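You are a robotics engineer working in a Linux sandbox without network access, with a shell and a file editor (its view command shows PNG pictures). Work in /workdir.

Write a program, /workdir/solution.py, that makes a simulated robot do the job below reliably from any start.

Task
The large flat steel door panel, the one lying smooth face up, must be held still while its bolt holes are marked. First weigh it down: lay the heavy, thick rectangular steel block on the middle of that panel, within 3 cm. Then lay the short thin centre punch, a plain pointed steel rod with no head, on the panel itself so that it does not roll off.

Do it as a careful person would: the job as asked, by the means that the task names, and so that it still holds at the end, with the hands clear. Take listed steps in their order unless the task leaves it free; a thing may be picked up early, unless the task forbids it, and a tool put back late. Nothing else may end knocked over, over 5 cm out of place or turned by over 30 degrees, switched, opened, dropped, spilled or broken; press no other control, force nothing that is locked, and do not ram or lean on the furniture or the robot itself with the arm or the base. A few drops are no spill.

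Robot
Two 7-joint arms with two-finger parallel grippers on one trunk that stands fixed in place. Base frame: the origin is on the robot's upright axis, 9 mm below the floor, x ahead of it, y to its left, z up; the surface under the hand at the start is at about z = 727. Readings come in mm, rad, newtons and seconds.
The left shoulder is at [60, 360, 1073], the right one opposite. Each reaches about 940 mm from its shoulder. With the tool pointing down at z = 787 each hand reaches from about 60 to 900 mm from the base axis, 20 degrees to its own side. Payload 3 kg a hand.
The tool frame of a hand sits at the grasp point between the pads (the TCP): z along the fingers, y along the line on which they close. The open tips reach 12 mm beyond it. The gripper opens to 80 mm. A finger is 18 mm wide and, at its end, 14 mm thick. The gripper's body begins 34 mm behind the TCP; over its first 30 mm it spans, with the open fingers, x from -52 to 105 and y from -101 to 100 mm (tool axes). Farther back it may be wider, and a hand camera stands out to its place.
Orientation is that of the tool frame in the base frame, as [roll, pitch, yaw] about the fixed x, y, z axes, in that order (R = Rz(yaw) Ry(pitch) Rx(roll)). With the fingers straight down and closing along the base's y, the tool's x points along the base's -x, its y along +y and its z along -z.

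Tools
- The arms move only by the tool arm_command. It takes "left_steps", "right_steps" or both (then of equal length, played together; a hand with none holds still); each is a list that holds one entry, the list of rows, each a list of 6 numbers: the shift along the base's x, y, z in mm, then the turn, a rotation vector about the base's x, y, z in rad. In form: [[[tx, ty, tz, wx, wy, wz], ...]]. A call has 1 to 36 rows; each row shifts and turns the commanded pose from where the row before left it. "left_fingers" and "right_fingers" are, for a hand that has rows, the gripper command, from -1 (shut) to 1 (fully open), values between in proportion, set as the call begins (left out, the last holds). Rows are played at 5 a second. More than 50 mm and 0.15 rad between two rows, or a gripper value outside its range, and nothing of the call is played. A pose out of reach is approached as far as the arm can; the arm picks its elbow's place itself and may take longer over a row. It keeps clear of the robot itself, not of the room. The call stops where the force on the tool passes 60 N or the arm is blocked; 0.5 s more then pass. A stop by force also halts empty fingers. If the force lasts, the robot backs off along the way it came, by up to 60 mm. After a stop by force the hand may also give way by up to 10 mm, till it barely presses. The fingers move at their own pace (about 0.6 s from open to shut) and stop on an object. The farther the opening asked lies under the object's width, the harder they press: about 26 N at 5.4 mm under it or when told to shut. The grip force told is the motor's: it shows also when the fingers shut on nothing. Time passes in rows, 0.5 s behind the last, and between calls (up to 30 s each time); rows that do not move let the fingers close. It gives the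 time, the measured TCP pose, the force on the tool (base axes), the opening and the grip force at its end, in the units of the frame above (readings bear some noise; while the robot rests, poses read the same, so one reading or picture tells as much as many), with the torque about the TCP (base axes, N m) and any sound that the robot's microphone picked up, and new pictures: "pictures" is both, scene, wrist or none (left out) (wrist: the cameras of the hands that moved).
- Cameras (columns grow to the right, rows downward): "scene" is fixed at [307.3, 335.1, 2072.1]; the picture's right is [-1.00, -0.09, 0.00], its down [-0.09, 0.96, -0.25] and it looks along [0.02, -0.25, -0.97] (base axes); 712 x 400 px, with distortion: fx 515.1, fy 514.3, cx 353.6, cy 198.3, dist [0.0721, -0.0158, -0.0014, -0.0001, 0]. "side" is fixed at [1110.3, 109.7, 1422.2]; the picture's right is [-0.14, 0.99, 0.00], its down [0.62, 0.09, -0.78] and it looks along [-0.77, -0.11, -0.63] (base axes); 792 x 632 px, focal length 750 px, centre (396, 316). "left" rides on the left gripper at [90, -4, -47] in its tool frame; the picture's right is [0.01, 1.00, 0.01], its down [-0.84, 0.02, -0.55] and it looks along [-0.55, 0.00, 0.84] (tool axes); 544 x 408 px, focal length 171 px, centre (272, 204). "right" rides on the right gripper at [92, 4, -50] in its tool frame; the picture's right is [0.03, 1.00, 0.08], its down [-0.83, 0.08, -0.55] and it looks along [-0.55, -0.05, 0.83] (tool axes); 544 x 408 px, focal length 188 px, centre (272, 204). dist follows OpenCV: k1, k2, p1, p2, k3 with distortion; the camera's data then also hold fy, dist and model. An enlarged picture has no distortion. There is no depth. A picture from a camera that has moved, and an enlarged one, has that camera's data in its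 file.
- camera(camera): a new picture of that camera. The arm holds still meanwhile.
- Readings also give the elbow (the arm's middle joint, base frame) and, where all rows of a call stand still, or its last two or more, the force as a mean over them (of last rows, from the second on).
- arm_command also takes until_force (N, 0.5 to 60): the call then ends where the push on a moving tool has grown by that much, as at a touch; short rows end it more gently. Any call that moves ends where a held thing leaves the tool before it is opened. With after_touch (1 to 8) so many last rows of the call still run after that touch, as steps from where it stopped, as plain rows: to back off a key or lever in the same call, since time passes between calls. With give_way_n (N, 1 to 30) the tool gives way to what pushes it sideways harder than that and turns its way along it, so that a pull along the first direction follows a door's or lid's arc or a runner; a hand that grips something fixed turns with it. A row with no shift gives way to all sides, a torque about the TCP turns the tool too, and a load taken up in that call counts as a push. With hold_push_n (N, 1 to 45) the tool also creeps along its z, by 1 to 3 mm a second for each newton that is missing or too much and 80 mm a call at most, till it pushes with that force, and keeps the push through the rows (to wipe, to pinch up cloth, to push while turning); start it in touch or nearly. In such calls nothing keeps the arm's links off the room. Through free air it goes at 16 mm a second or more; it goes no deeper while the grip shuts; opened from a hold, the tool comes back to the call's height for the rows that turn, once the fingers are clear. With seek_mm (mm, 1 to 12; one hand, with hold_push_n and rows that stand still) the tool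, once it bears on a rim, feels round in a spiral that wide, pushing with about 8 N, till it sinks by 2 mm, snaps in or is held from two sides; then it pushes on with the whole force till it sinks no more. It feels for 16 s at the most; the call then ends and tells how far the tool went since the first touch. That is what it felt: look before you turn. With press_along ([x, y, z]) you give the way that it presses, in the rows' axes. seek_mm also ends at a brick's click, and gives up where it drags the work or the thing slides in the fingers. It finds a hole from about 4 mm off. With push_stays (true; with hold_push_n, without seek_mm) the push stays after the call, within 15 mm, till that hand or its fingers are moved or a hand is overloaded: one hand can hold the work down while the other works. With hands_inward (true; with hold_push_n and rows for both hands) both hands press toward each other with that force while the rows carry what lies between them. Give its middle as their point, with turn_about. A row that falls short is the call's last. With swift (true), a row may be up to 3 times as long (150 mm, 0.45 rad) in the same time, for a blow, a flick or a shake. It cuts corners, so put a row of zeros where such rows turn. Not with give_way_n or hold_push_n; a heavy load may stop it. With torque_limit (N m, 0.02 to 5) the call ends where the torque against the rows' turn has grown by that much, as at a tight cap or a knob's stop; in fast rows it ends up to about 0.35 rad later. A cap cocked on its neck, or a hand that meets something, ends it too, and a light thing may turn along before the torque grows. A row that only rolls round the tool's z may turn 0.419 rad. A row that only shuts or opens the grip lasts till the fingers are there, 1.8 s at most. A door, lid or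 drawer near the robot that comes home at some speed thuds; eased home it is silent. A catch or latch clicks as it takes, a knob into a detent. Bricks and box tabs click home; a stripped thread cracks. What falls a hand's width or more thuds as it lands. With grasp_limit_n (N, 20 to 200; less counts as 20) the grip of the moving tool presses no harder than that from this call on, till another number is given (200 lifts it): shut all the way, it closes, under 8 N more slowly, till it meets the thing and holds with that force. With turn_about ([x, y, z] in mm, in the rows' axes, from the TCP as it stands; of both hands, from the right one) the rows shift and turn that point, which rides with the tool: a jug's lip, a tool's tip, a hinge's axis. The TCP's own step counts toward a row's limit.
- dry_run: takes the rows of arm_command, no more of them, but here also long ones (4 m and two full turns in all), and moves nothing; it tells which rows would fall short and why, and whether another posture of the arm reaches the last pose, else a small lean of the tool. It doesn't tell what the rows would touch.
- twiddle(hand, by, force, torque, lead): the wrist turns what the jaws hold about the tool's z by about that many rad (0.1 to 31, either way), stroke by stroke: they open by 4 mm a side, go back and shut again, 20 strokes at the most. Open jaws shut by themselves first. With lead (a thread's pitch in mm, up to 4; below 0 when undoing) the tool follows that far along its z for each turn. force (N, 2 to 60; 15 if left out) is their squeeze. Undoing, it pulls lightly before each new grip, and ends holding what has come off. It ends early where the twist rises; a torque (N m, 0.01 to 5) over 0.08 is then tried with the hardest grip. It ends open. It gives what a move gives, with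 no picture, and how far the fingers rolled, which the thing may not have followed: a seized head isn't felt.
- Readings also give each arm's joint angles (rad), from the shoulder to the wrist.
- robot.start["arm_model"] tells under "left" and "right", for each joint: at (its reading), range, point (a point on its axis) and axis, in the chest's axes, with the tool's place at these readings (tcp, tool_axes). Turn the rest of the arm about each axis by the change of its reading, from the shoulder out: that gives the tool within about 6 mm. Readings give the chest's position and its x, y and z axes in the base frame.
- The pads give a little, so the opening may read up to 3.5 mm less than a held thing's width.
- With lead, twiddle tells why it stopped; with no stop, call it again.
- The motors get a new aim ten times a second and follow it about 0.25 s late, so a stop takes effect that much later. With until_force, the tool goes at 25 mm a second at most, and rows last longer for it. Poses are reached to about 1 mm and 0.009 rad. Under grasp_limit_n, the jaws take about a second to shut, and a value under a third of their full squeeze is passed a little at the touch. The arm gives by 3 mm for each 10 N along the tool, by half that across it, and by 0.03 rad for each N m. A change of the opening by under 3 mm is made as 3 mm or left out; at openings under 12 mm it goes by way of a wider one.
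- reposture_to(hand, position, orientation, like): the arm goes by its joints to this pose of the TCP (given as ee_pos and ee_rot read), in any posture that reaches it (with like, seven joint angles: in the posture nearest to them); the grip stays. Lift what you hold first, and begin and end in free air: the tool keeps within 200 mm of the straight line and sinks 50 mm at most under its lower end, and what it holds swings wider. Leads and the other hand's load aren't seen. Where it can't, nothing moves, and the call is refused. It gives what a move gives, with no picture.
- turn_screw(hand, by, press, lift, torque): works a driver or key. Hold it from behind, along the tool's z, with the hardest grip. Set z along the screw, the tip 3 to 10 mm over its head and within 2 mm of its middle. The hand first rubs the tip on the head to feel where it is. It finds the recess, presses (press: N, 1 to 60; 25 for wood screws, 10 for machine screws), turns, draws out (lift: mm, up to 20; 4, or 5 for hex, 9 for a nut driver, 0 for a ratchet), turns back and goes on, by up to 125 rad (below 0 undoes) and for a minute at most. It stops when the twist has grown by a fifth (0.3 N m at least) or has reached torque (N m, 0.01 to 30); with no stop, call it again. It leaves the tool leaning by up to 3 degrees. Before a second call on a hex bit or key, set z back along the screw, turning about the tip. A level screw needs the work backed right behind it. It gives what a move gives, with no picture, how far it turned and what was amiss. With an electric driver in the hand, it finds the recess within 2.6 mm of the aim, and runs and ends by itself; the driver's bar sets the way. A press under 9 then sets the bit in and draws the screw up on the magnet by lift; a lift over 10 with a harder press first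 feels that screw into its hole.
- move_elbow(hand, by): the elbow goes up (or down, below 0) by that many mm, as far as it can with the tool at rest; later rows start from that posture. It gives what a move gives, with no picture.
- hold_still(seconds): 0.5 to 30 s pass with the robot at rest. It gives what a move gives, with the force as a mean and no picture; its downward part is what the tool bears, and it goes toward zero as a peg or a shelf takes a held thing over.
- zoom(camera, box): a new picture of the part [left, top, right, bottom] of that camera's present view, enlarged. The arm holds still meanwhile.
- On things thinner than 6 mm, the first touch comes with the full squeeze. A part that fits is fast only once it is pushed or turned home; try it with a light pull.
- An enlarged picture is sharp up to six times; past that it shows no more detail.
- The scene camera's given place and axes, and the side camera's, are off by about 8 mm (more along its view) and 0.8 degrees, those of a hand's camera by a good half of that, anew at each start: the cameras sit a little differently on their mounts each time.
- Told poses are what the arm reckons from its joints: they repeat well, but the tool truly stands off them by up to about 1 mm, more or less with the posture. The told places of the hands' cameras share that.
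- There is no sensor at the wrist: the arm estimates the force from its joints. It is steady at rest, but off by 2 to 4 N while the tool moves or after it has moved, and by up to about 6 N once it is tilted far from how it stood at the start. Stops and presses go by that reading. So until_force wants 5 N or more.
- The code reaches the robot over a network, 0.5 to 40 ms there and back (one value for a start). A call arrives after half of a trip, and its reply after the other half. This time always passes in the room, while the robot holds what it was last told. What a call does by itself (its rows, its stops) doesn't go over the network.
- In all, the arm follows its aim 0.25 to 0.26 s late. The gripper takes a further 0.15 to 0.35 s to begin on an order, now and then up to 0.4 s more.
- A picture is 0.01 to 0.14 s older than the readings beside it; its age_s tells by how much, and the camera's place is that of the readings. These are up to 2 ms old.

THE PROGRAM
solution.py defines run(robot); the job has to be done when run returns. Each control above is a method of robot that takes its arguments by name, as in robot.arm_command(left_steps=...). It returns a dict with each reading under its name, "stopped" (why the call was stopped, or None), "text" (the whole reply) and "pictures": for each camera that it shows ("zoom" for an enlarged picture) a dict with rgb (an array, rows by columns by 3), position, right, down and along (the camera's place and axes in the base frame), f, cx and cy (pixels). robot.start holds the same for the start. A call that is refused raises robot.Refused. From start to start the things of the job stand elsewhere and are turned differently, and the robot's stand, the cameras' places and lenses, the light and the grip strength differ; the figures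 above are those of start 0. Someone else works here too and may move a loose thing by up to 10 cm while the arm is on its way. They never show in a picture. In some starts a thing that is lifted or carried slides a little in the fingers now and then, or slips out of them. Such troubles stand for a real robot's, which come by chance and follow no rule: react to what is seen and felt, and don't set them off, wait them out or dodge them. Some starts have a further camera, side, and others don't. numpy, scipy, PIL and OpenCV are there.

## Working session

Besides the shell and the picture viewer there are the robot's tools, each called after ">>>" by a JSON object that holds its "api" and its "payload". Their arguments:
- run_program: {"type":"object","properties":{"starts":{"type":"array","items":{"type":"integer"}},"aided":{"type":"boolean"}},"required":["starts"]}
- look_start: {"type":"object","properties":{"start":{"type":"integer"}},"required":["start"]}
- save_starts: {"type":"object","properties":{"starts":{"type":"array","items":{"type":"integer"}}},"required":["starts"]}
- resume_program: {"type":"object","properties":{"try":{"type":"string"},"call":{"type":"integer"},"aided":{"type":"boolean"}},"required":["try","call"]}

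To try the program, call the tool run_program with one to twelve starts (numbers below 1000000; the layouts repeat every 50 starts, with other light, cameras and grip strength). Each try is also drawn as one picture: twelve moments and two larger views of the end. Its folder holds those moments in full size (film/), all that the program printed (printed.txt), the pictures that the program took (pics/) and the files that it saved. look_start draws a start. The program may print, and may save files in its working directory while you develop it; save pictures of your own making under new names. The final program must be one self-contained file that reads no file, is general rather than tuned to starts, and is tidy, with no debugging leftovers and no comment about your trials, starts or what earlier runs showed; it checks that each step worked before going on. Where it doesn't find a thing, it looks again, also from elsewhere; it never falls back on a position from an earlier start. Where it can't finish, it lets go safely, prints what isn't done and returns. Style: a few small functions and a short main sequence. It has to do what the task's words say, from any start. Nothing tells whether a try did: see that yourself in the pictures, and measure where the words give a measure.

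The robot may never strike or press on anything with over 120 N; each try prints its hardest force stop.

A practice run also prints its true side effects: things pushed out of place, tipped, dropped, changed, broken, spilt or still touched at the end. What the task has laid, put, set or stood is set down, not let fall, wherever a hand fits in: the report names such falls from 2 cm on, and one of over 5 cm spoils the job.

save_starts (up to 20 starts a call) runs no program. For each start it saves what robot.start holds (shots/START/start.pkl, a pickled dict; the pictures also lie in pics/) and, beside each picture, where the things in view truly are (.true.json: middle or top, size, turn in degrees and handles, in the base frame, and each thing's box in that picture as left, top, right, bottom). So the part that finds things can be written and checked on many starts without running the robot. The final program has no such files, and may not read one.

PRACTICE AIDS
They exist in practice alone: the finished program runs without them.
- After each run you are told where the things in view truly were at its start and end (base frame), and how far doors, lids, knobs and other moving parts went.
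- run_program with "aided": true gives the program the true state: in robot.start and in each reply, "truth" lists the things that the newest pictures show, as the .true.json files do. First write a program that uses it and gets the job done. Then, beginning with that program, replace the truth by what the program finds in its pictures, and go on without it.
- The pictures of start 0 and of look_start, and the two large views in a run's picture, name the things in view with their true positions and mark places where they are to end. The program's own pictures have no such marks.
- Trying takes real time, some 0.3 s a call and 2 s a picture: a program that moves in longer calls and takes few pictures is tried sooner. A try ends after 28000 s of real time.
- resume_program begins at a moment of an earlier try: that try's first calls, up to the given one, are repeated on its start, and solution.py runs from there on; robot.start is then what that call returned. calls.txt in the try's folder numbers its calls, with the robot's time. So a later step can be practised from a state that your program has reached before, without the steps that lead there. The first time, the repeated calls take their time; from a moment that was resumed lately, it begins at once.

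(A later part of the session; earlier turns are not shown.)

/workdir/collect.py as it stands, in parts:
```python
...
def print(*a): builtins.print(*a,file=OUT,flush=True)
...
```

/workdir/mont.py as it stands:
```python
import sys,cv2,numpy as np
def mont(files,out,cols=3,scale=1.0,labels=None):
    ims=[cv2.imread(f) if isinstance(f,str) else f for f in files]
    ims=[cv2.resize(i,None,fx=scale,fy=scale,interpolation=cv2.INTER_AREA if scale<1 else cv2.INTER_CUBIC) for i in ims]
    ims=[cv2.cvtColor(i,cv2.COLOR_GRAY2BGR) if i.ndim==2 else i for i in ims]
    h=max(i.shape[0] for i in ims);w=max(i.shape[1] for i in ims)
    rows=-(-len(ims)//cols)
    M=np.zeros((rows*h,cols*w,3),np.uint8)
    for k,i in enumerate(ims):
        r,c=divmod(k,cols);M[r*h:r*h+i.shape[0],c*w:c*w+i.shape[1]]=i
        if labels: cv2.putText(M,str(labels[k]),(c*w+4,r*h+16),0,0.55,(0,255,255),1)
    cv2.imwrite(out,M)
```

```bash
cd /workdir; grep 'LOOK p' runs/004_start28/out.txt | cut -c1-200; python3 -c "
import pickle
for s in (7,15,33):
  L=pickle.load(open(f'runs/004_start{s}/log.pkl','rb'))
  last=None
  for l in L:
    t=l['truth'].get('front bolt guide')
    if t!=last: print(s,l['hand'],l['tag'],l['pos'],t)
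    last=t
"; grep -v '^\[' runs/004_start9/out.txt | grep -A9 '^close left' | cut -c1-200
```

```text
   LOOK placed150 [([551.0, -7.0, 866.0], 7.0, 0), ([543.0, -6.0, 835.0], -83.0, 0), ([549.0, -347.0, 822.0], -6.0, 90)]
   LOOK placed300 [([551.0, -7.0, 866.0], 7.0, 0), ([543.0, -6.0, 835.0], -83.0, 0), ([549.0, -347.0, 822.0], -6.0, 90)]
   LOOK p150 [([551.0, -7.0, 866.0], 7.0, 0), ([543.0, -6.0, 835.0], -83.0, 0), ([549.0, -347.0, 822.0], -6.0, 90)]
   LOOK p70 [([551.0, -7.0, 866.0], 7.0, 0), ([543.0, -6.0, 835.0], -83.0, 0), ([549.0, -347.0, 822.0], -6.0, 90)]
   LOOK plift [([551.0, -7.0, 866.0], 7.0, 0), ([543.0, -6.0, 835.0], -83.0, 0), ([583.0, -391.0, 822.0], -6.0, 90)]
   LOOK pp70 [([551.0, -7.0, 866.0], 7.0, 0), ([543.0, -6.0, 835.0], -83.0, 0), ([583.0, -391.0, 822.0], -6.0, 90)]
   LOOK pp150 [([551.0, -7.0, 866.0], 7.0, 0), ([543.0, -6.0, 835.0], -83.0, 0), ([583.0, -391.0, 822.0], -6.0, 90)]
   LOOK pp150 [([551.0, -7.0, 866.0], 7.0, 0), ([543.0, -6.0, 835.0], -83.0, 0), ([583.0, -391.0, 822.0], -6.0, 90)]
7 right s2 [560.4, -420.8, 1043.2] {'name': 'front bolt guide', 'centre': [787.0, -572.0, 844.0], 'moves': 'slides', 'axis': [-0.99, 0.12, 0.05], 'now': 31.2, 'shut_open': [31.0, 91.0]}
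7 right s3 [519.9, -330.3, 1043.3] {'name': 'front bolt guide', 'centre': [729.0, -624.0, 883.0], 'moves': 'slides', 'axis': [-0.93, 0.29, -0.2], 'now': 44.2, 'shut_open': [31.0, 91.0]}
7 right s4 [519.8, -479.9, 1093.8] {'name': 'front bolt guide', 'centre': [731.0, -634.0, 867.0], 'moves': 'slides', 'axis': [-0.03, 0.99, 0.14], 'now': 31.0, 'shut_open': [31.0, 91.0]}
7 right p70 [489.7, -433.6, 905.6] {'name': 'front bolt guide', 'centre': [729.0, -624.0, 883.0], 'moves': 'slides', 'axis': [-0.93, 0.29, -0.2], 'now': 44.2, 'shut_open': [31.0, 91.0]}
7 right pp150 [555.9, -214.8, 1016.5] {'name': 'front bolt guide', 'centre': [846.0, -504.0, 839.0], 'moves': 'slides', 'axis': [0.02, 0.9, -0.44], 'now': 89.8, 'shut_open': [31.0, 91.0]}
15 right s0 [536.0, -281.3, 993.1] {'name': 'front bolt guide', 'centre': [801.0, -417.0, 724.0], 'moves': 'slides', 'axis': [-1.0, 0.02, 0.05], 'now': 27.1, 'shut_open': [27.0, 79.0]}
15 right s2 [559.7, -420.6, 961.1] {'name': 'front bolt guide', 'centre': [755.0, -467.0, 758.0], 'moves': 'slides', 'axis': [-0.96, 0.2, -0.2], 'now': 38.3, 'shut_open': [27.0, 79.0]}
15 right s3 [520.7, -330.0, 961.5] {'name': 'front bolt guide', 'centre': [758.0, -476.0, 744.0], 'moves': 'slides', 'axis': [-0.13, 0.98, 0.14], 'now': 26.9, 'shut_open': [27.0, 79.0]}
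15 right p150 [518.2, -318.6, 867.4] {'name': 'front bolt guide', 'centre': [755.0, -467.0, 758.0], 'moves': 'slides', 'axis': [-0.96, 0.2, -0.2], 'now': 38.3, 'shut_open': [27.0, 79.0]}
15 right pp70 [560.9, -146.2, 812.3] {'name': 'front bolt guide', 'centre': [758.0, -476.0, 744.0], 'moves': 'slides', 'axis': [-0.13, 0.98, 0.14], 'now': 26.9, 'shut_open': [27.0, 79.0]}
33 left s1 [449.2, 199.9, 1040.4] {'name': 'front bolt guide', 'centre': [684.0, -650.0, 800.0], 'moves': 'slides', 'axis': [-0.88, 0.48, -0.05], 'now': 44.2, 'shut_open': [28.0, 81.0]}
33 left bcarry [547.2, -95.0, 809.4] {'name': 'front bolt guide', 'centre': [694.0, -583.0, 778.0], 'moves': 'slides', 'axis': [-0.02, 0.99, 0.14], 'now': 27.6, 'shut_open': [28.0, 81.0]}
33 left placed150 [545.6, -96.1, 928.7] {'name': 'front bolt guide', 'centre': [684.0, -650.0, 800.0], 'moves': 'slides', 'axis': [-0.88, 0.48, -0.05], 'now': 44.2, 'shut_open': [28.0, 81.0]}
33 right p150 [468.6, -408.2, 901.6] {'name': 'front bolt guide', 'centre': [692.0, -573.0, 793.0], 'moves': 'slides', 'axis': [-0.93, 0.31, -0.2], 'now': 39.3, 'shut_open': [28.0, 81.0]}
33 right pp150 [545.9, -221.2, 927.8] {'name': 'front bolt guide', 'centre': [798.0, -469.0, 754.0], 'moves': 'slides', 'axis': [0.03, 0.9, -0.44], 'now': 79.9, 'shut_open': [28.0, 81.0]}
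close left t 34.7 aim None at [412.6, 401.6, 837.5] [-3.142, 0.002, 3.041] F [3.8, -3.5, -3.3] T [0.05, 0.03, 0.06] w 57.8 19.2 None
lift left t 36.8 aim [414. 401. 887.] at [414.6, 401.4, 883.1] [-3.138, -0.002, 3.04] F [-0.2, 0.9, -15.4] T [0.05, -0.08, -0.01] w 57.8 20.1 None
   LOOK blift [([415.0, 401.0, 875.0], -6.0, 0), ([561.0, -27.0, 839.0], -86.0, 0), ([558.0, -376.0, 826.0], 16.0, 90)]
zero left t 38.2 aim None at [414.6, 401.4, 883.1] [-3.138, -0.002, 3.04] F [-0.2, 0.8, -15.4] T [0.05, -0.08, -0.01] w 57.8 20.0 None
zero left t 39.5 aim None at [414.6, 401.3, 883.1] [-3.138, -0.002, 3.04] F [-0.2, 0.9, -15.4] T [0.05, -0.07, -0.01] w 57.8 19.6 None
carry left t 45.2 aim [568. -27. 887.] at [569.1, -27.2, 891.9] [-3.14, 0.002, -3.07] F [-0.7, 0.3, -15.7] T [0.14, -0.13, -0.08] w 57.4 20.5 None
   LOOK bcarry [([569.0, -27.0, 883.0], 4.0, 0), ([561.0, -27.0, 839.0], -86.0, 0), ([558.0, -376.0, 826.0], 16.0, 90)]
down left t 48.4 aim [568. -27. 861.] at [568.3, -26.9, 877.9] [-3.142, 0.002, -3.07] F [1.0, 0.0, -12.3] T [0.22, -0.04, 0.02] w 57.4 20.1 stopped in row 14 (left hand): the force on the tool changed
zero left t 49.7 aim None at [568.5, -26.9, 877.9] [-3.142, 0.002, -3.07] F [1.2, 0.7, -11.4] T [0.16, 0.12, 0.06] w 57.4 20.5 None
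open left t 51.8 aim None at [568.4, -26.7, 877.9] [-3.142, 0.002, -3.07] F [-0.5, -0.6, 1.1] T [0.18, -0.08, 0.02] w 79.4 0.1 None
```

```bash
cd /workdir; cat > vis.py <<'E'
import itertools
import cv2
import numpy as np
from scipy.optimize import least_squares
from scipy.spatial.transform import Rotation


def box_corners(xs, ys, zs):
    return np.array(list(itertools.product(xs, ys, zs)), float)


class View:
    """A hand camera's picture. `mount` is that camera's shared correction: shift and turn in its own axes."""

    def __init__(self, picture, mount, tcp, tool, opening):
        self.image = np.log(picture["rgb"].astype(np.float32) + 15)
        self.told_place = np.array(picture["position"], float)
        self.told_axes = np.column_stack([picture[k] for k in ("right", "down", "along")])
        self.focal, self.centre = picture["f"], np.array([picture["cx"], picture["cy"]])
        self.mount = mount
        self.clear = np.ones(self.image.shape[:2], np.uint8)
        half = opening / 2
        parts = [box_corners((-40, 32), (-200, 200), (-70, -30))]
        parts += [np.vstack([box_corners((-14, 14), (s * (half - 5), s * (half + 20)), (17,)),
                             box_corners((-16, 16), (s * (half - 5), s * (half + 36)), (-40,))]) for s in (-1, 1)]
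        for part in parts:
            outline = self.project(tcp + tool.apply(part))
            cv2.fillConvexPoly(self.clear, cv2.convexHull(outline.clip(-9999, 9999).astype(np.int32)), 0)

    def pose(self):
        return (self.told_place + self.told_axes @ self.mount[:3],
                self.told_axes @ Rotation.from_rotvec(self.mount[3:]).as_matrix())

    def project(self, points):
        place, axes = self.pose()
        local = (points - place) @ axes
        return self.centre + self.focal * local[..., :2] / np.maximum(local[..., 2:], 1)

    def hit(self, pixels, z):
        """Where the rays through these pixels meet the level z."""
        place, axes = self.pose()
        rays = np.column_stack([(pixels - self.centre) / self.focal, np.ones(len(pixels))]) @ axes.T
        return place[:2] + rays[:, :2] * (z - place[2]) / rays[:, 2:]

    def sample(self, points):
        """The log colours at a 2-D array of points, and which of them are in sight."""
        pixels = self.project(points).clip(-9999, 9999).astype(np.float32)
        colours = cv2.remap(self.image, pixels, None, cv2.INTER_LINEAR, borderMode=cv2.BORDER_REPLICATE)
        offset = self.told_place - points
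        steep = np.hypot(offset[..., 0], offset[..., 1]) < 1.7 * offset[..., 2] + 100
        return colours, (cv2.remap(self.clear, pixels, None, cv2.INTER_NEAREST) > 0) & steep


def level_grid(centre, reach, z, step):
    """Points of the level z around a centre, indexed [x, y]."""
    xs, ys = (c + np.arange(-r, r + step / 2, step) for c, r in zip(centre, np.broadcast_to(reach, 2)))
    return np.stack(np.broadcast_arrays(xs[:, None], ys[None, :], z), -1).astype(float)


def blur(image, sigma):
    return cv2.GaussianBlur(image, (0, 0), sigma)


def match_patches(a, b, grid, search, half=12):
    """Pixel pairs of two views that show the same bit of texture near the grid's level."""
    (flat_a, seen_a), (flat_b, seen_b) = a.sample(grid), b.sample(grid)
    flat_a, flat_b = (np.tanh(12 * (blur(f.mean(2), 0.8) - blur(f.mean(2), 4))) for f in (flat_a, flat_b))
    wide = half + search
    pairs = []
    for i, j in itertools.product(*(range(wide, n - wide, half) for n in grid.shape[:2])):
        patch = np.s_[i - half:i + half + 1, j - half:j + half + 1]
        if not (seen_a[patch].all() and seen_b[patch].all()):
            continue
        fit = cv2.matchTemplate(flat_b[i - wide:i + wide + 1, j - wide:j + wide + 1], flat_a[patch], cv2.TM_CCOEFF_NORMED)
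        u, v = np.unravel_index(fit.argmax(), fit.shape)
        if fit[u, v] < 0.55 or min(u, v) == 0 or max(u, v) == 2 * search or (fit > 0.85 * fit[u, v]).sum() > 12:
            continue
        fine = [(l - r) / (2 * (l - 2 * m + r)) for l, m, r in (fit[u - 1:u + 2, v], fit[u, v - 1:v + 2])]
        shift = (np.array([u, v]) + fine - search) * (grid[1, 0, 0] - grid[0, 0, 0])
        pairs.append([grid[i, j], grid[i, j] + [*shift, 0]])
    pairs = np.reshape(pairs, (-1, 2, 3))
    return a.project(pairs[:, 0]), b.project(pairs[:, 1])


def calibrate(views, bench):
    """Corrects the views' common camera mount from the bench's texture; gives the bench's height."""
    mount = views[0].mount
    centre = np.mean([v.told_place[:2] for v in views], 0) + [100, 0]
    for search, span in ((30, 120), (6, 12)):
        grid = level_grid(centre, (400, 500), bench, 2)
        matches = [(a, b, *match_patches(a, b, grid, search)) for a, b in itertools.combinations(views, 2)]

        def gaps(z):
            return np.vstack([a.hit(pa, z) - b.hit(pb, z) for a, b, pa, pb in matches])

        def residuals(guess):
            mount[:] = guess[:6]
            return np.r_[gaps(guess[6])[flat].ravel(), guess[:6] / scale[:6]]

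        scale = np.array([5, 5, 5, 0.01, 0.01, 0.01, 5])
        bench = max(bench + np.arange(-span, span, 2), key=lambda z: np.exp(-(gaps(z) ** 2).sum(1) / (search*3)).sum())
        for limit in ((20, 8, 4) if search>10 else (4,2,1.5)):
            flat = np.linalg.norm(gaps(bench), axis=1) < limit
            best = least_squares(residuals, np.r_[mount, bench], x_scale=scale, loss="soft_l1", f_scale=limit / 4).x
            mount[:], bench = best[:6], best[6]
    return bench, flat.sum(), len(flat), gaps(bench)[flat].std()
E
cat > data.py <<'E'
import pickle,glob,numpy as np
from scipy.spatial.transform import Rotation
BL,PA,PU='steel backing bar','steel cabinet door panel','centre punch'
S=[1,2,3,7,9,13,15,23,25,28,30,33]
def load(V,s):
    L=pickle.load(open(f'runs/004_start{s}/log.pkl','rb'))
    M={'left':np.zeros(6),'right':np.zeros(6)};out={}
    for l in L:
        w=20 if l['tag'].startswith('pp') else 8 if l['tag']=='plift' else 55 if l['tag'] in('blift','bcarry') else 80
        v=V.View(l['pic'],M[l['hand']],np.array(l['pos']),Rotation.from_euler('xyz',l['rot']),w)
        v.truth=l['truth'];v.tcp=np.array(l['pos']);v.rgb=l['pic']['rgb']
        out[l['hand'][0]+l['tag']]=v
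    return out,M
E
cat > t_cal.py <<'E'
import vis as V,time
from data import *
np.set_printoptions(precision=1,suppress=True)
C={}
for s in S:
    W,M=load(V,s)
    for h in ('left','right'):
        t=time.time()
        vs=[W[h[0]+'s%d'%i] for i in range(5)]
        r=V.calibrate(vs,(W['ls0'].tcp[2]+W['rs0'].tcp[2])/2-265)
        print(s,h,'dz %.1f'%(r[0]-vs[0].truth[PA]['foot_top_z'][0]),r[1:3],'%.2f'%r[3],M[h][:3],np.degrees(M[h][3:]),'%.1fs'%(time.time()-t))
        C[s,h]=(M[h].copy(),r[0])
pickle.dump(C,open('cal.pkl','wb'))
E
python3 t_cal.py
```

```text
1 left dz -1.4 (np.int64(1762), 2020) 0.40 [  1.    0.  -10.6] [0.1 0.1 0.1] 1.8s
1 right dz 1.2 (np.int64(1239), 1720) 0.45 [-4.8 -3.7 -5.3] [-0.7 -0.   0.1] 1.4s
2 left dz 2.2 (np.int64(1274), 1570) 0.37 [-0.8  1.4  8.7] [-0.3  0.1  0.7] 1.4s
2 right dz 1.0 (np.int64(1385), 2021) 0.49 [ 0.3  0.8 -1. ] [-0.2  0.1  0.1] 1.6s
3 left dz -1.1 (np.int64(1287), 1487) 0.40 [ 3.3 -1.6  7.6] [ 0.2  0.4 -0.3] 1.5s
3 right dz -1.1 (np.int64(1125), 1535) 0.48 [-1.9  2.8 -3.4] [-0.4  0.6  0. ] 1.3s
7 left dz 0.7 (np.int64(1404), 1828) 0.44 [5.6 0.4 4.3] [-0.2  0.3  0. ] 1.4s
7 right dz 0.9 (np.int64(802), 1244) 0.46 [-0.9 -0.2  5. ] [-0.3 -0.3 -0.2] 1.4s
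9 left dz -0.7 (np.int64(1512), 1928) 0.45 [-1.5 -4.5 -3.4] [-0.8  0.1  0.3] 1.5s
9 right dz 1.8 (np.int64(1576), 2083) 0.41 [-2.4  0.4  2.1] [-0.2  0.4 -0.6] 1.5s
13 left dz -1.1 (np.int64(2138), 2549) 0.43 [-1.  -1.5 10.8] [ 0.4 -0.1  0. ] 1.8s
13 right dz -0.2 (np.int64(1248), 2103) 0.45 [-1.9 -0.2  1.6] [ 0.1 -0.1 -0.2] 1.8s
15 left dz 0.1 (np.int64(1490), 1857) 0.33 [-0.1 -6.7  3.6] [ 0.1 -0.2 -0.2] 1.6s
15 right dz 2.2 (np.int64(1224), 1909) 0.42 [4.8 2.1 5.5] [-0.2  0.3 -0.5] 1.7s
23 left dz -0.6 (np.int64(1665), 2168) 0.45 [-5.6 -1.4  5.8] [0.3 0.2 0.2] 1.8s
23 right dz 0.4 (np.int64(1170), 1899) 0.55 [ 6.5 -1.4  3.6] [-0.   0.3  0.5] 1.7s
25 left dz -0.7 (np.int64(1615), 1830) 0.35 [ 5.8  4.2 -2. ] [-0.  -0.   0.5] 1.7s
25 right dz 0.6 (np.int64(1223), 2002) 0.44 [-0.7  1.9 -3.2] [0.2 0.1 0.3] 1.9s
28 left dz -0.5 (np.int64(1202), 1311) 0.36 [ 1.4 -1.6 16.8] [-0.2 -0.  -0.2] 1.5s
28 right dz 0.2 (np.int64(888), 1077) 0.44 [-2.4  1.4 -3. ] [-0.2  0.2  0. ] 1.5s
30 left dz -0.5 (np.int64(1584), 1823) 0.45 [-1.3 -0.6  8. ] [-0.2  0.2 -0. ] 1.6s
30 right dz 0.7 (np.int64(799), 1690) 0.47 [-1.7  4.4  2.8] [-0.8  0.3 -0. ] 1.8s
33 left dz -1.7 (np.int64(1510), 1813) 0.44 [-0.6 -1.8 10.6] [-0.3  0.3 -0. ] 1.7s
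33 right dz 1.9 (np.int64(844), 1370) 0.45 [ 2.3 -5.2 -1.2] [-0.4  0.2 -0.2] 1.6s
```

```bash
cd /workdir; cat >> data.py <<'E'
def loadc(V,s):
    W,M=load(V,s);C=pickle.load(open('cal.pkl','rb'))
    for h in M: M[h][:]=C[s,h][0]
    return W,(C[s,'left'][1]+C[s,'right'][1])/2
def show(c,seen=None):
    im=np.clip(np.exp(c)-15,0,255).astype(np.uint8)[...,::-1].copy()
    if seen is not None: im[~seen]//=3
    return im
E
cat > t_o.py <<'E'
import vis as V,cv2
from data import *
from mont import *
ims=[]
for s in (15,28):
    W,z=loadc(V,s)
    for tag,name,reach,step in (('ltop',PA,(230,330),1.4),('rs1',PA,(230,330),1.4),('lb150',BL,(82,118),.5),('rp150',PU,(41,59),.25)):
        v=W[tag];t=v.truth[name]
        zz=t['foot_top_z'][1] if name!=PU else t['centre'][2]
        g=V.level_grid(t['centre'][:2],reach,zz,step);im=show(*v.sample(g))
        a=np.radians(t['yaw']);u=np.array([np.cos(a),np.sin(a)]);n=np.array([-u[1],u[0]])
        L,Wd=t['size'][:2] if name!=PU else t['size'][1:]
        for i,j in ((1,1),(1,-1),(-1,1),(-1,-1),(0,0)):
            p=(np.array(t['centre'][:2])+i*u*L/2+j*n*Wd/2-g[0,0,:2])/step
            cv2.drawMarker(im,(int(round(p[1])),int(round(p[0]))),(0,0,255),0,8)
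        ims.append(im)
W,z=loadc(V,23)
for tag in ('ls1','ls2','ls3','ls4','rs1','rs2','rs3','rs4'):
    g=V.level_grid((600,400 if tag[0]=='l' else -400),(410,590),z+(25 if tag[0]=='l' else 4),2.5);ims.append(show(*W[tag].sample(g)))
mont(ims,'v/a.png',4)
E
python3 t_o.py
```

```text
(no output)
```

View /workdir/v/a.png

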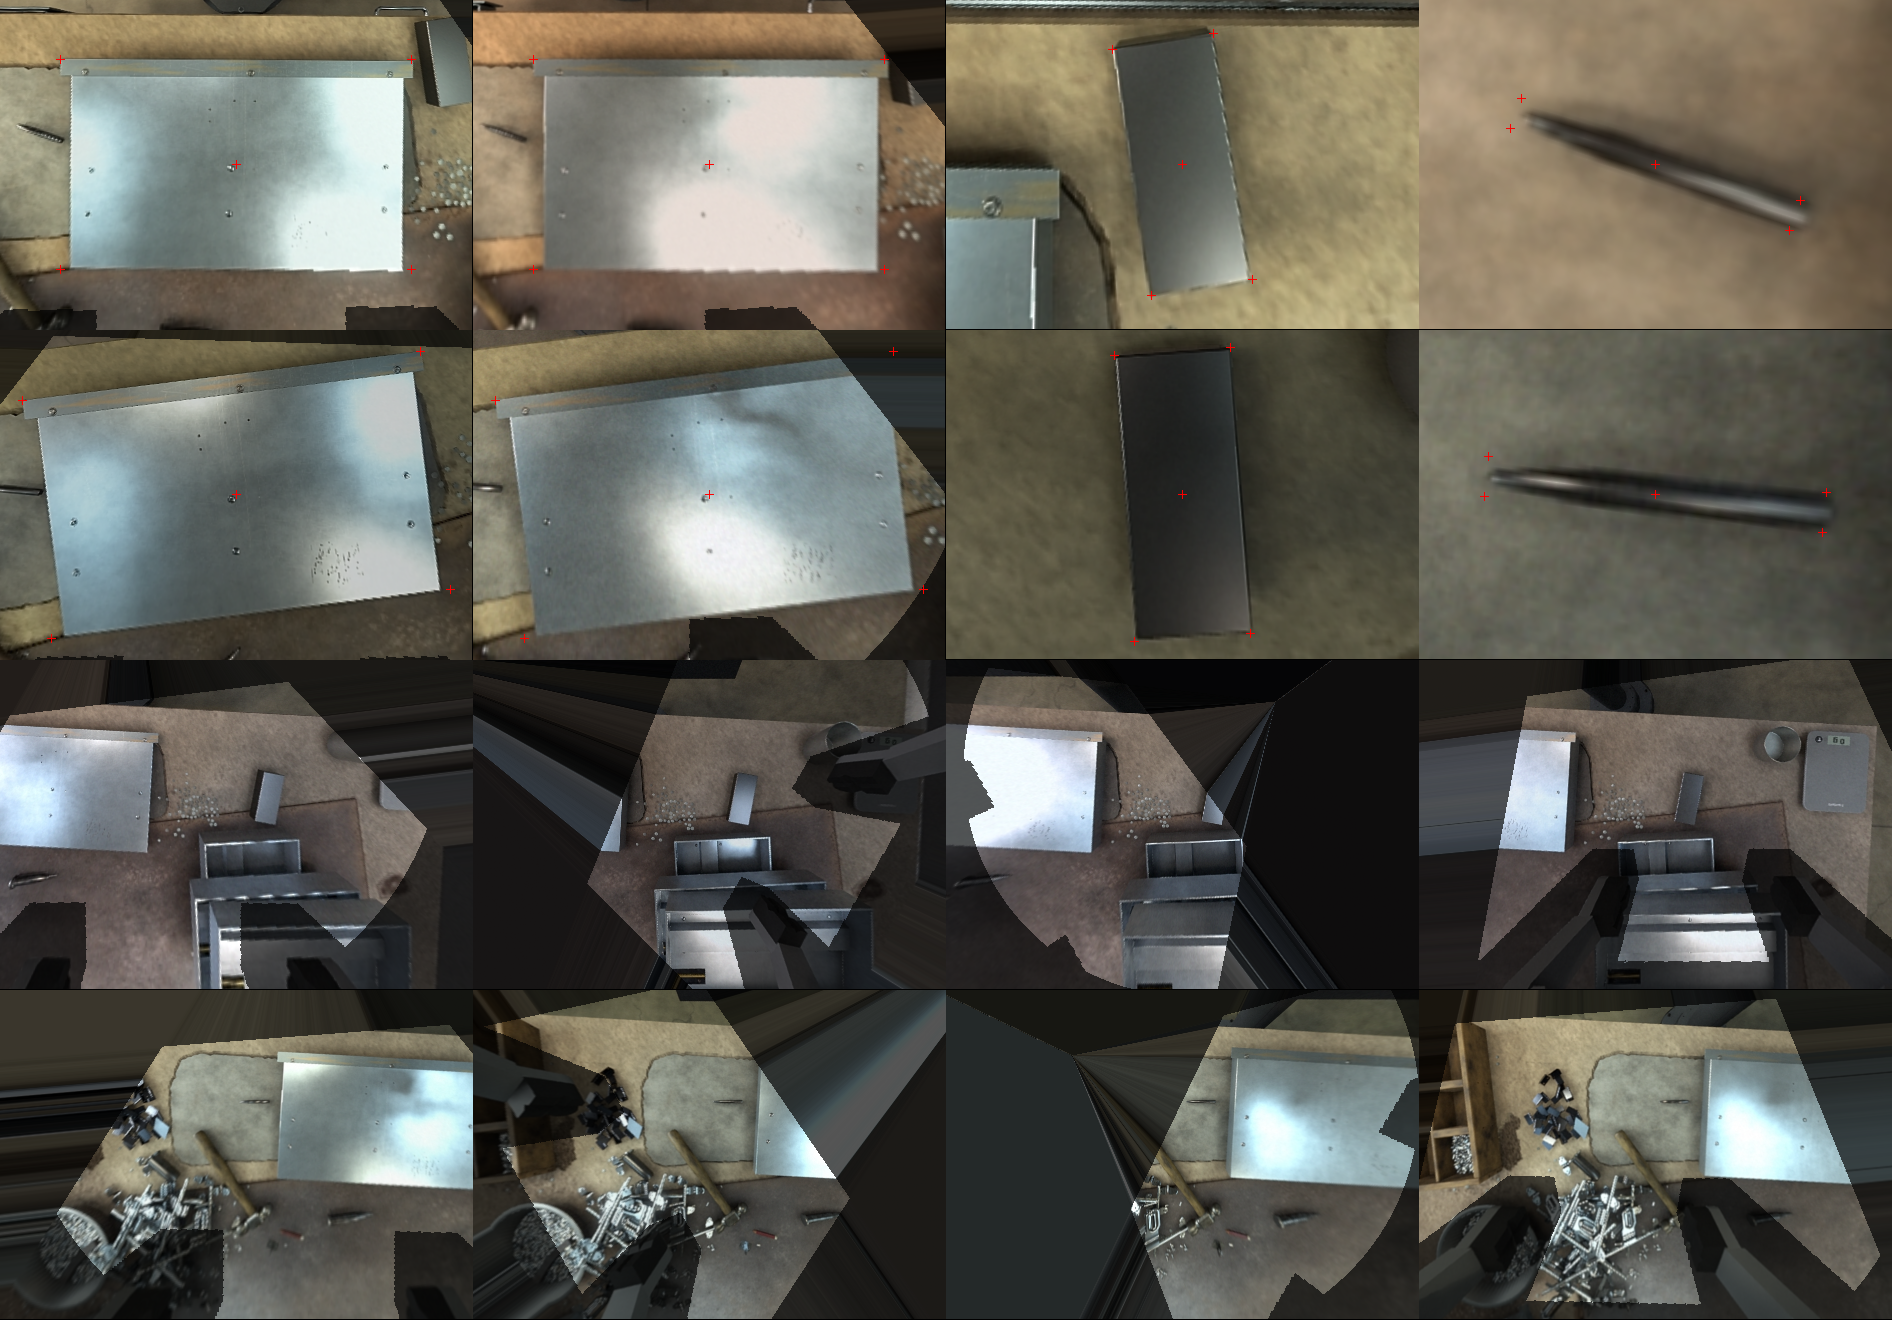

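```bash
cd /workdir; cat >> vis.py <<'E'


from collections import namedtuple
Kind = namedtuple("Kind", "name lengths widths height")
PANEL = Kind("door panel", (420, 610), (235, 365), 32)
BLOCK = Kind("steel block", (110, 162), (44, 68), 27)
PUNCH = Kind("centre punch", (58, 98), (5, 14), 9)


class Thing(namedtuple("Thing", "x y yaw length width foot height")):
    """A thing as seen: its middle, the heading of its long side, its size and the level that it lies on."""

    @property
    def xy(self):
        return np.array([self.x, self.y])

    @property
    def top(self):
        return self.foot + self.height

    def at(self, along, across, z):
        c, s = np.cos(self.yaw), np.sin(self.yaw)
        return np.stack(np.broadcast_arrays(self.x + c * along - s * across, self.y + s * along + c * across, z), -1)

    def shifted(self, along, across):
        x, y, _ = self.at(along, across, 0)
        return self._replace(x=x, y=y)


def fuse(views, grid, feature):
    """The mean of a feature map over the views that see each grid point."""
    total, count = 0, 0.2
    for view in views:
        colours, seen = view.sample(grid)
        seen = np.atleast_3d(cv2.erode(seen.astype(np.float32), None))
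        total, count = total + np.atleast_3d(feature(colours)) * seen, count + seen
    return (total / count).astype(np.float32)


def best_places(maps, grid, turn, scorer, count):
    """Tries a pattern at all places and headings; gives the best (x, y, yaw, length, width), well apart."""
    step, size = grid[1, 0, 0] - grid[0, 0, 0], int(np.hypot(*grid.shape[:2]))
    middle = (np.array(grid.shape[:2]) - 1) / 2
    found = []
    for yaw in np.radians(np.arange(0, 180, turn)):
        axes = np.array([[np.cos(yaw), -np.sin(yaw)], [np.sin(yaw), np.cos(yaw)]])
        origin = middle - axes @ [size / 2, size / 2]
        turned = cv2.warpAffine(maps, np.column_stack([axes[::-1, ::-1], origin[::-1]]), (size, size),
                                flags=cv2.INTER_LINEAR | cv2.WARP_INVERSE_MAP)
        for scores, n, m in scorer(turned, yaw):
            cell = np.unravel_index(scores.argmax(), scores.shape)
            xy = grid[0, 0, :2] + step * (origin + axes @ (cell + (size - np.array(scores.shape)) / 2))
            found.append((scores[cell], *xy, yaw, n * step, m * step))
    places = []
    for _, *place in sorted(found, reverse=True):
        if len(places) < count and all(np.hypot(place[0] - p[0], place[1] - p[1]) > 25 for p in places):
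            places.append(place)
    return places


def with_colour(colours):
    """Stresses hue against brightness, which glare changes more."""
    return 3 * colours - 2 * colours.mean(-1, keepdims=True)


def edge_field(colours):
    smooth = blur(with_colour(colours), 0.7)
    gx, gy = np.gradient(smooth, axis=(0, 1))
    return np.dstack([(gx * gx - gy * gy).sum(2), (2 * gx * gy).sum(2)]) / ((gx * gx + gy * gy).sum(2) + 0.012)[..., None]


def outline_contrast(views, box):
    """For each side of a box, how clearly its top and bottom edges show in the views."""
    run, side = np.linspace(-0.45, 0.45, 24), np.array([[1, 0], [-1, 0], [0, 1], [0, -1]] * 2)
    along = box.length * (side[:, :1] / 2 + abs(side[:, 1:]) * run)
    across = box.width * (side[:, 1:] / 2 + abs(side[:, :1]) * run)
    z = np.repeat([box.top, box.foot], 4)[:, None]
    points = box.at(along, across, z)
    outward = box.at(along + side[:, :1], across + side[:, 1:], z) - points
    total, count = np.zeros(8), np.full(8, 4.0)
    for view in views:
        sight = view.told_place - points
        step = outward * np.linalg.norm(sight, axis=2, keepdims=True) / view.focal
        colours, seen = view.sample(np.vstack([points + step, points - step]))
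        change = with_colour(colours[:8] - colours[8:]).reshape(8, 6, 4, 3).mean(2)
        change = np.linalg.norm(change, axis=2)
        seen = (seen[:8] & seen[8:]).reshape(8, 6, 4).all(2)
        facing = np.r_[np.ones(4), ((sight * outward).sum(2) / sight[..., 2])[4:, 0] * 10].clip(0, 1)
        total += 4 * facing * (seen * change / (change + 0.5)).sum(1)
        count += 4 * seen.sum(1)
    return (total / count).reshape(2, 4)


def fit_box(views, box, kind):
    """Moves the box's sides, heading and height onto the edges in the views."""
    def merit(b):
        top, bottom = outline_contrast(views, b)
        return top.sum() + 0.6 * bottom.sum() - 0.0005 * (b.height - kind.height) ** 2

    changes = [lambda b, d, s=s: b.shifted(s * d / 2, 0)._replace(length=b.length + d) for s in (1, -1)]
    changes += [lambda b, d, s=s: b.shifted(0, s * d / 2)._replace(width=b.width + d) for s in (1, -1)]
    changes += [lambda b, d: b._replace(yaw=b.yaw + d / b.length), lambda b, d: b._replace(height=b.height + d / 2)]
    for reach in np.sqrt(box.length) * np.array([0.6, 0.4, 0.15]):
        for change in changes:
            box = max((change(box, d) for d in reach * np.array([0, -.2, .2, -.4, .4, -.6, .6, -.8, .8, -1, 1])), key=merit)
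    return box


def find_boxes(views, kind, centre, reach, foot):
    step = np.sqrt(kind.widths[0]) / 2.2
    grid = level_grid(centre, np.add(reach, kind.lengths[1] / 2), foot + kind.height, step)

    def scorer(field, yaw):
        ends = field[..., 0] * np.float32(np.cos(2 * yaw)) + field[..., 1] * np.float32(np.sin(2 * yaw))
        end_sums, side_sums = np.cumsum(ends, 1), np.cumsum(-ends, 0)
        for n, m in itertools.product(*(range(round(a / step), round(b / step) + 1, 2) for a, b in (kind.lengths, kind.widths))):
            end, side = (end_sums[:, m:] - end_sums[:, :-m]) / m, (side_sums[n:] - side_sums[:-n]) / n
            weakest = np.minimum(np.minimum(end[n:], end[:-n]), np.minimum(side[:, m:], side[:, :-m]))
            yield end[n:] + end[:-n] + side[:, m:] + side[:, :-m] + 3 * weakest, n, m

    places = best_places(fuse(views, grid, edge_field), grid, 26 / step**1.25, scorer, 4)
    boxes = [fit_box(views, Thing(*place, foot, kind.height), kind) for place in places]
    return boxes
E
cat > t_box.py <<'E'
import vis as V,time,sys
from data import *
np.set_printoptions(precision=2,suppress=True)
def err(b,t):
    return 'dx %.1f dy %.1f dyaw %.1f dL %.1f dW %.1f dtop %.1f'%(b.x-t['centre'][0],b.y-t['centre'][1],(np.degrees(b.yaw)-t['yaw']+90)%180-90,b.length-t['size'][0],b.width-t['size'][1],b.top-t['foot_top_z'][1])
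for case in sys.argv[1:]:
  print(case)
  for s in S:
    W,z=loadc(V,s)
    sv=[W[h+'s%d'%i] for h in 'lr' for i in range(5)]
    t=time.time()
    vs,kind,name,c,r,f={'panel':(sv,V.PANEL,PA,(550,0),(150,300),z),'block':(sv,V.BLOCK,BL,(520,0),(280,800),z),
      'hover':([W['lb150']],V.BLOCK,BL,W['lb150'].tcp[:2],120,z),'b60':([W['lb60']],V.BLOCK,BL,W['lb150'].tcp[:2],120,z),
      'placed':([W['lplaced300']],V.BLOCK,BL,W['lplaced150'].tcp[:2],120,z+32),'panel2':([W['lplaced300']],V.PANEL,PA,W['lplaced150'].tcp[:2],120,z)}[case]
    B=V.find_boxes(vs,kind,c,r,f)
    sc=[V.outline_contrast(vs,b) for b in B]
    print(s,err(B[0],vs[0].truth[name]),sc[0].max(0),'|',*['%.2f/%.2f'%(x.max(0).min(),x.max(0).mean()) for x in sc],'%.1fs'%(time.time()-t))
E
python3 t_box.py panel block > a.txt & python3 t_box.py hover placed panel2; wait; cat a.txt
```

```text
hover
1 dx -0.8 dy 1.6 dyaw -0.6 dL -3.6 dW -2.7 dtop 1.6 [0.46 0.59 0.64 0.47] | 0.46/0.54 0.14/0.23 0.09/0.26 0.16/0.28 0.3s
2 dx 0.7 dy 1.0 dyaw -0.9 dL -3.1 dW -2.5 dtop 3.2 [0.48 0.45 0.41 0.64] | 0.41/0.49 0.12/0.33 0.04/0.28 0.04/0.32 0.3s
3 dx -1.1 dy -0.5 dyaw -0.5 dL -1.4 dW -1.3 dtop 0.2 [0.34 0.46 0.47 0.55] | 0.34/0.45 0.09/0.18 0.09/0.20 0.08/0.22 0.3s
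7 dx 0.0 dy -0.2 dyaw -1.1 dL -2.0 dW -0.9 dtop 0.3 [0.62 0.5  0.6  0.49] | 0.49/0.55 0.13/0.28 0.14/0.44 0.20/0.42 0.3s
9 dx -1.8 dy 0.3 dyaw -0.0 dL -0.8 dW -4.8 dtop 0.4 [0.44 0.65 0.65 0.48] | 0.44/0.56 0.09/0.37 0.15/0.35 0.18/0.39 0.3s
13 dx 1.5 dy 0.8 dyaw -0.1 dL -1.2 dW -1.1 dtop -2.6 [0.48 0.53 0.54 0.59] | 0.48/0.53 0.10/0.38 0.14/0.30 0.32/0.49 0.3s
15 dx -1.3 dy -0.3 dyaw -0.7 dL -2.6 dW -2.0 dtop 2.7 [0.42 0.51 0.51 0.49] | 0.42/0.48 0.20/0.36 0.11/0.39 0.00/0.31 0.3s
23 dx 135.4 dy 3.0 dyaw -76.8 dL -9.1 dW -9.6 dtop 1.9 [0.72 0.5  0.64 0.28] | 0.28/0.53 0.50/0.54 0.26/0.38 0.13/0.37 0.3s
25 dx 0.8 dy 0.3 dyaw -0.4 dL -0.7 dW -1.3 dtop -2.0 [0.45 0.51 0.47 0.56] | 0.45/0.50 0.17/0.37 0.09/0.22 0.05/0.34 0.3s
28 dx 0.8 dy 0.7 dyaw 0.0 dL -1.6 dW -2.2 dtop -0.9 [0.46 0.55 0.54 0.56] | 0.46/0.53 0.14/0.18 0.10/0.28 0.05/0.24 0.3s
30 dx -0.0 dy -0.6 dyaw -0.3 dL -1.7 dW 0.6 dtop -1.0 [0.47 0.49 0.52 0.48] | 0.47/0.49 0.28/0.42 0.12/0.22 0.13/0.29 0.3s
33 dx -0.1 dy 0.5 dyaw -0.4 dL -4.0 dW -2.1 dtop -0.4 [0.53 0.43 0.54 0.52] | 0.43/0.50 0.22/0.52 0.41/0.59 0.21/0.31 0.3s
placed
1 dx -7.9 dy 0.4 dyaw -0.2 dL 3.0 dW -4.4 dtop 5.6 [0.58 0.57 0.53 0.58] | 0.53/0.57 0.11/0.24 0.13/0.20 0.07/0.25 0.3s
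2 dx -3.7 dy 0.1 dyaw -0.7 dL 4.3 dW -3.1 dtop 4.1 [0.61 0.54 0.57 0.63] | 0.54/0.59 0.13/0.22 0.07/0.28 0.07/0.28 0.3s
3 dx -6.9 dy 0.0 dyaw 0.3 dL 2.9 dW -4.1 dtop 3.4 [0.58 0.5  0.52 0.56] | 0.50/0.54 0.06/0.26 0.07/0.27 0.09/0.22 0.3s
7 dx -0.9 dy 0.5 dyaw -0.5 dL 9.2 dW -2.3 dtop -5.0 [0.63 0.65 0.65 0.61] | 0.61/0.64 0.07/0.49 0.05/0.30 0.05/0.28 0.3s
9 dx -4.3 dy -0.6 dyaw -0.2 dL 8.3 dW -3.0 dtop -1.5 [0.67 0.58 0.61 0.63] | 0.58/0.63 0.05/0.31 0.04/0.30 0.07/0.30 0.3s
13 dx -0.0 dy -0.5 dyaw -0.5 dL 0.5 dW -1.0 dtop -3.7 [0.65 0.61 0.6  0.63] | 0.60/0.62 0.19/0.52 0.12/0.33 0.10/0.32 0.3s
15 dx -8.1 dy -0.6 dyaw 0.0 dL 4.6 dW -3.6 dtop 5.8 [0.63 0.52 0.57 0.58] | 0.52/0.58 0.07/0.24 0.05/0.28 0.10/0.24 0.3s
23 dx -6.5 dy -0.6 dyaw -0.3 dL 4.7 dW -3.0 dtop 4.1 [0.54 0.61 0.58 0.56] | 0.54/0.57 0.09/0.29 0.06/0.27 0.09/0.25 0.3s
25 dx 0.9 dy -0.5 dyaw -0.3 dL 0.5 dW -2.8 dtop -4.5 [0.44 0.61 0.6  0.56] | 0.44/0.55 0.04/0.28 0.11/0.25 0.07/0.26 0.3s
28 dx -2.4 dy -0.5 dyaw -0.3 dL 8.9 dW -1.3 dtop -3.4 [0.66 0.56 0.56 0.61] | 0.56/0.60 0.10/0.24 0.04/0.30 0.08/0.27 0.3s
30 dx -2.4 dy 0.4 dyaw -0.2 dL 7.6 dW -2.8 dtop -4.0 [0.51 0.54 0.5  0.52] | 0.50/0.51 0.13/0.23 0.08/0.27 0.13/0.32 0.3s
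33 dx -3.1 dy -0.3 dyaw -0.5 dL -2.2 dW -2.5 dtop 3.1 [0.59 0.65 0.6  0.6 ] | 0.59/0.61 0.09/0.32 0.05/0.29 0.09/0.32 0.3s
panel2
1 dx -1.6 dy 0.8 dyaw -0.1 dL -29.6 dW -3.1 dtop 2.4 [0.65 0.53 0.59 0.55] | 0.53/0.58 0.45/0.53 0.16/0.36 0.13/0.41 0.8s
2 dx 13.0 dy 3.0 dyaw -0.4 dL -28.2 dW -27.2 dtop 3.0 [0.68 0.58 0.4  0.55] | 0.40/0.55 0.06/0.42 0.46/0.51 0.05/0.46 0.8s
3 dx -0.7 dy 1.1 dyaw -0.0 dL -27.5 dW -1.4 dtop 0.9 [0.66 0.55 0.57 0.53] | 0.53/0.58 0.46/0.54 0.18/0.41 0.09/0.42 0.8s
7 dx 1.8 dy 2.4 dyaw -0.2 dL -25.3 dW 3.2 dtop -2.6 [0.68 0.58 0.6  0.59] | 0.58/0.61 0.13/0.50 0.07/0.49 0.09/0.37 0.8s
9 dx -0.3 dy 1.7 dyaw 0.5 dL -31.2 dW -1.3 dtop -2.4 [0.68 0.6  0.63 0.63] | 0.60/0.63 0.08/0.47 0.15/0.52 0.18/0.47 0.8s
13 dx 0.7 dy 1.0 dyaw -0.3 dL -24.2 dW 3.4 dtop -3.6 [0.67 0.59 0.58 0.58] | 0.58/0.60 0.36/0.57 0.10/0.50 0.38/0.48 0.8s
15 dx -1.6 dy 0.3 dyaw -0.4 dL -31.8 dW -4.1 dtop 4.0 [0.65 0.56 0.61 0.57] | 0.56/0.60 0.48/0.55 0.07/0.47 0.06/0.43 0.8s
23 dx -1.0 dy 0.3 dyaw -0.1 dL -29.0 dW -2.5 dtop 1.9 [0.68 0.6  0.59 0.58] | 0.58/0.61 0.50/0.57 0.17/0.46 0.10/0.42 0.8s
25 dx 2.2 dy 1.4 dyaw 0.4 dL -25.5 dW 1.9 dtop -3.4 [0.66 0.57 0.58 0.59] | 0.57/0.60 0.09/0.48 0.09/0.45 0.09/0.36 0.8s
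28 dx 0.8 dy 1.1 dyaw 0.1 dL -29.7 dW -0.2 dtop -1.3 [0.68 0.61 0.59 0.61] | 0.59/0.62 0.09/0.48 0.14/0.52 0.11/0.45 0.8s
30 dx 0.4 dy 0.7 dyaw 0.3 dL -28.2 dW 2.4 dtop -1.0 [0.65 0.59 0.6  0.56] | 0.56/0.60 0.10/0.45 0.08/0.45 0.07/0.47 0.7s
33 dx -1.1 dy 1.1 dyaw 0.1 dL -33.9 dW -5.4 dtop 2.4 [0.7  0.61 0.61 0.63] | 0.61/0.64 0.52/0.58 0.11/0.52 0.18/0.50 0.8s
panel
1 dx 0.2 dy 1.7 dyaw -0.1 dL -26.8 dW -1.3 dtop 0.0 [0.73 0.48 0.66 0.69] | 0.48/0.64 0.34/0.53 0.19/0.50 0.19/0.40 2.0s
2 dx 1.2 dy 1.3 dyaw -0.3 dL -24.9 dW 0.2 dtop 0.8 [0.72 0.51 0.63 0.63] | 0.51/0.62 0.36/0.51 0.17/0.44 0.22/0.46 1.9s
3 dx -0.6 dy 1.0 dyaw -0.0 dL -26.6 dW -0.9 dtop -0.7 [0.72 0.57 0.63 0.67] | 0.57/0.65 0.32/0.54 0.19/0.48 0.30/0.49 1.9s
7 dx -0.4 dy 1.8 dyaw 0.0 dL -29.3 dW -0.1 dtop 0.8 [0.73 0.5  0.64 0.6 ] | 0.50/0.62 0.16/0.47 0.06/0.48 0.05/0.52 1.9s
9 dx -0.6 dy 1.0 dyaw 0.5 dL -31.0 dW -0.3 dtop -1.1 [0.78 0.55 0.66 0.68] | 0.55/0.67 0.20/0.52 0.06/0.52 0.04/0.51 1.9s
13 dx -0.6 dy 1.3 dyaw -0.2 dL -30.0 dW -0.3 dtop -0.4 [0.73 0.56 0.61 0.65] | 0.56/0.64 0.21/0.46 0.06/0.50 0.22/0.50 1.9s
15 dx 0.1 dy 1.4 dyaw -0.3 dL -26.0 dW -0.5 dtop 1.0 [0.73 0.55 0.64 0.64] | 0.55/0.64 0.31/0.53 0.22/0.51 0.22/0.39 1.9s
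23 dx 0.2 dy 0.1 dyaw -0.1 dL -26.4 dW 0.4 dtop -0.3 [0.75 0.56 0.6  0.69] | 0.56/0.65 0.18/0.51 0.21/0.51 0.04/0.51 1.9s
25 dx 0.9 dy 1.6 dyaw 0.4 dL -28.0 dW 0.3 dtop -0.7 [0.74 0.57 0.6  0.67] | 0.57/0.64 0.23/0.50 0.06/0.52 0.17/0.22 1.8s
28 dx -0.4 dy 1.8 dyaw -0.0 dL -30.6 dW 0.5 dtop -0.4 [0.75 0.61 0.61 0.66] | 0.61/0.66 0.23/0.48 0.06/0.52 0.27/0.50 1.8s
30 dx 0.1 dy 1.6 dyaw 0.3 dL -30.3 dW 1.3 dtop -0.2 [0.72 0.64 0.64 0.67] | 0.64/0.66 0.20/0.49 0.07/0.52 0.06/0.52 1.8s
33 dx 0.3 dy 1.7 dyaw 0.3 dL -26.0 dW -0.7 dtop -0.2 [0.72 0.63 0.62 0.64] | 0.62/0.65 0.19/0.51 0.25/0.49 0.07/0.52 1.8s
block
1 dx 0.4 dy 0.2 dyaw -0.4 dL -1.5 dW -0.5 dtop -2.0 [0.62 0.56 0.6  0.61] | 0.56/0.60 0.49/0.54 0.30/0.46 0.32/0.40 2.1s
2 dx 1.7 dy 0.4 dyaw -0.8 dL -1.7 dW -0.2 dtop 1.3 [0.53 0.6  0.6  0.65] | 0.53/0.59 0.33/0.38 0.31/0.42 0.35/0.50 2.1s
3 dx -0.2 dy -0.8 dyaw 0.0 dL -1.3 dW -0.1 dtop -0.7 [0.53 0.66 0.6  0.62] | 0.53/0.60 0.28/0.40 0.30/0.50 0.29/0.47 2.3s
7 dx 1.1 dy 1.0 dyaw -0.6 dL -0.5 dW -2.2 dtop -0.0 [0.54 0.64 0.56 0.68] | 0.54/0.61 0.24/0.48 0.31/0.38 0.22/0.45 2.5s
9 dx -0.9 dy -0.1 dyaw -0.5 dL -0.0 dW -1.2 dtop -0.8 [0.66 0.59 0.67 0.63] | 0.59/0.64 0.35/0.47 0.37/0.52 0.39/0.47 3.2s
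13 dx -0.4 dy 0.3 dyaw 0.5 dL -1.2 dW 0.4 dtop -1.8 [0.55 0.65 0.6  0.72] | 0.55/0.63 0.35/0.41 0.37/0.52 0.34/0.39 2.5s
15 dx -0.0 dy -0.8 dyaw -0.0 dL -1.9 dW -0.4 dtop -0.1 [0.64 0.54 0.65 0.66] | 0.54/0.62 0.56/0.63 0.29/0.39 0.34/0.50 2.5s
23 dx 0.9 dy -1.2 dyaw 0.3 dL -2.5 dW 0.6 dtop -0.6 [0.56 0.69 0.73 0.57] | 0.56/0.64 0.26/0.35 0.43/0.50 0.29/0.50 2.7s
25 dx -0.2 dy -0.3 dyaw -0.8 dL -2.1 dW -0.7 dtop -0.5 [0.55 0.57 0.66 0.59] | 0.55/0.59 0.35/0.40 0.32/0.49 0.25/0.44 2.5s
28 dx -0.9 dy 1.7 dyaw 0.1 dL -1.6 dW 0.9 dtop -0.5 [0.52 0.61 0.57 0.62] | 0.52/0.58 0.25/0.34 0.32/0.46 0.36/0.48 2.7s
30 dx -0.1 dy -0.2 dyaw 0.3 dL -0.4 dW -0.9 dtop -1.4 [0.51 0.56 0.61 0.55] | 0.51/0.56 0.33/0.42 0.29/0.44 0.26/0.49 2.5s
33 dx -0.2 dy -0.7 dyaw -0.1 dL -0.9 dW 0.0 dtop -2.0 [0.63 0.61 0.64 0.52] | 0.52/0.60 0.36/0.42 0.40/0.52 0.30/0.48 2.9s
```

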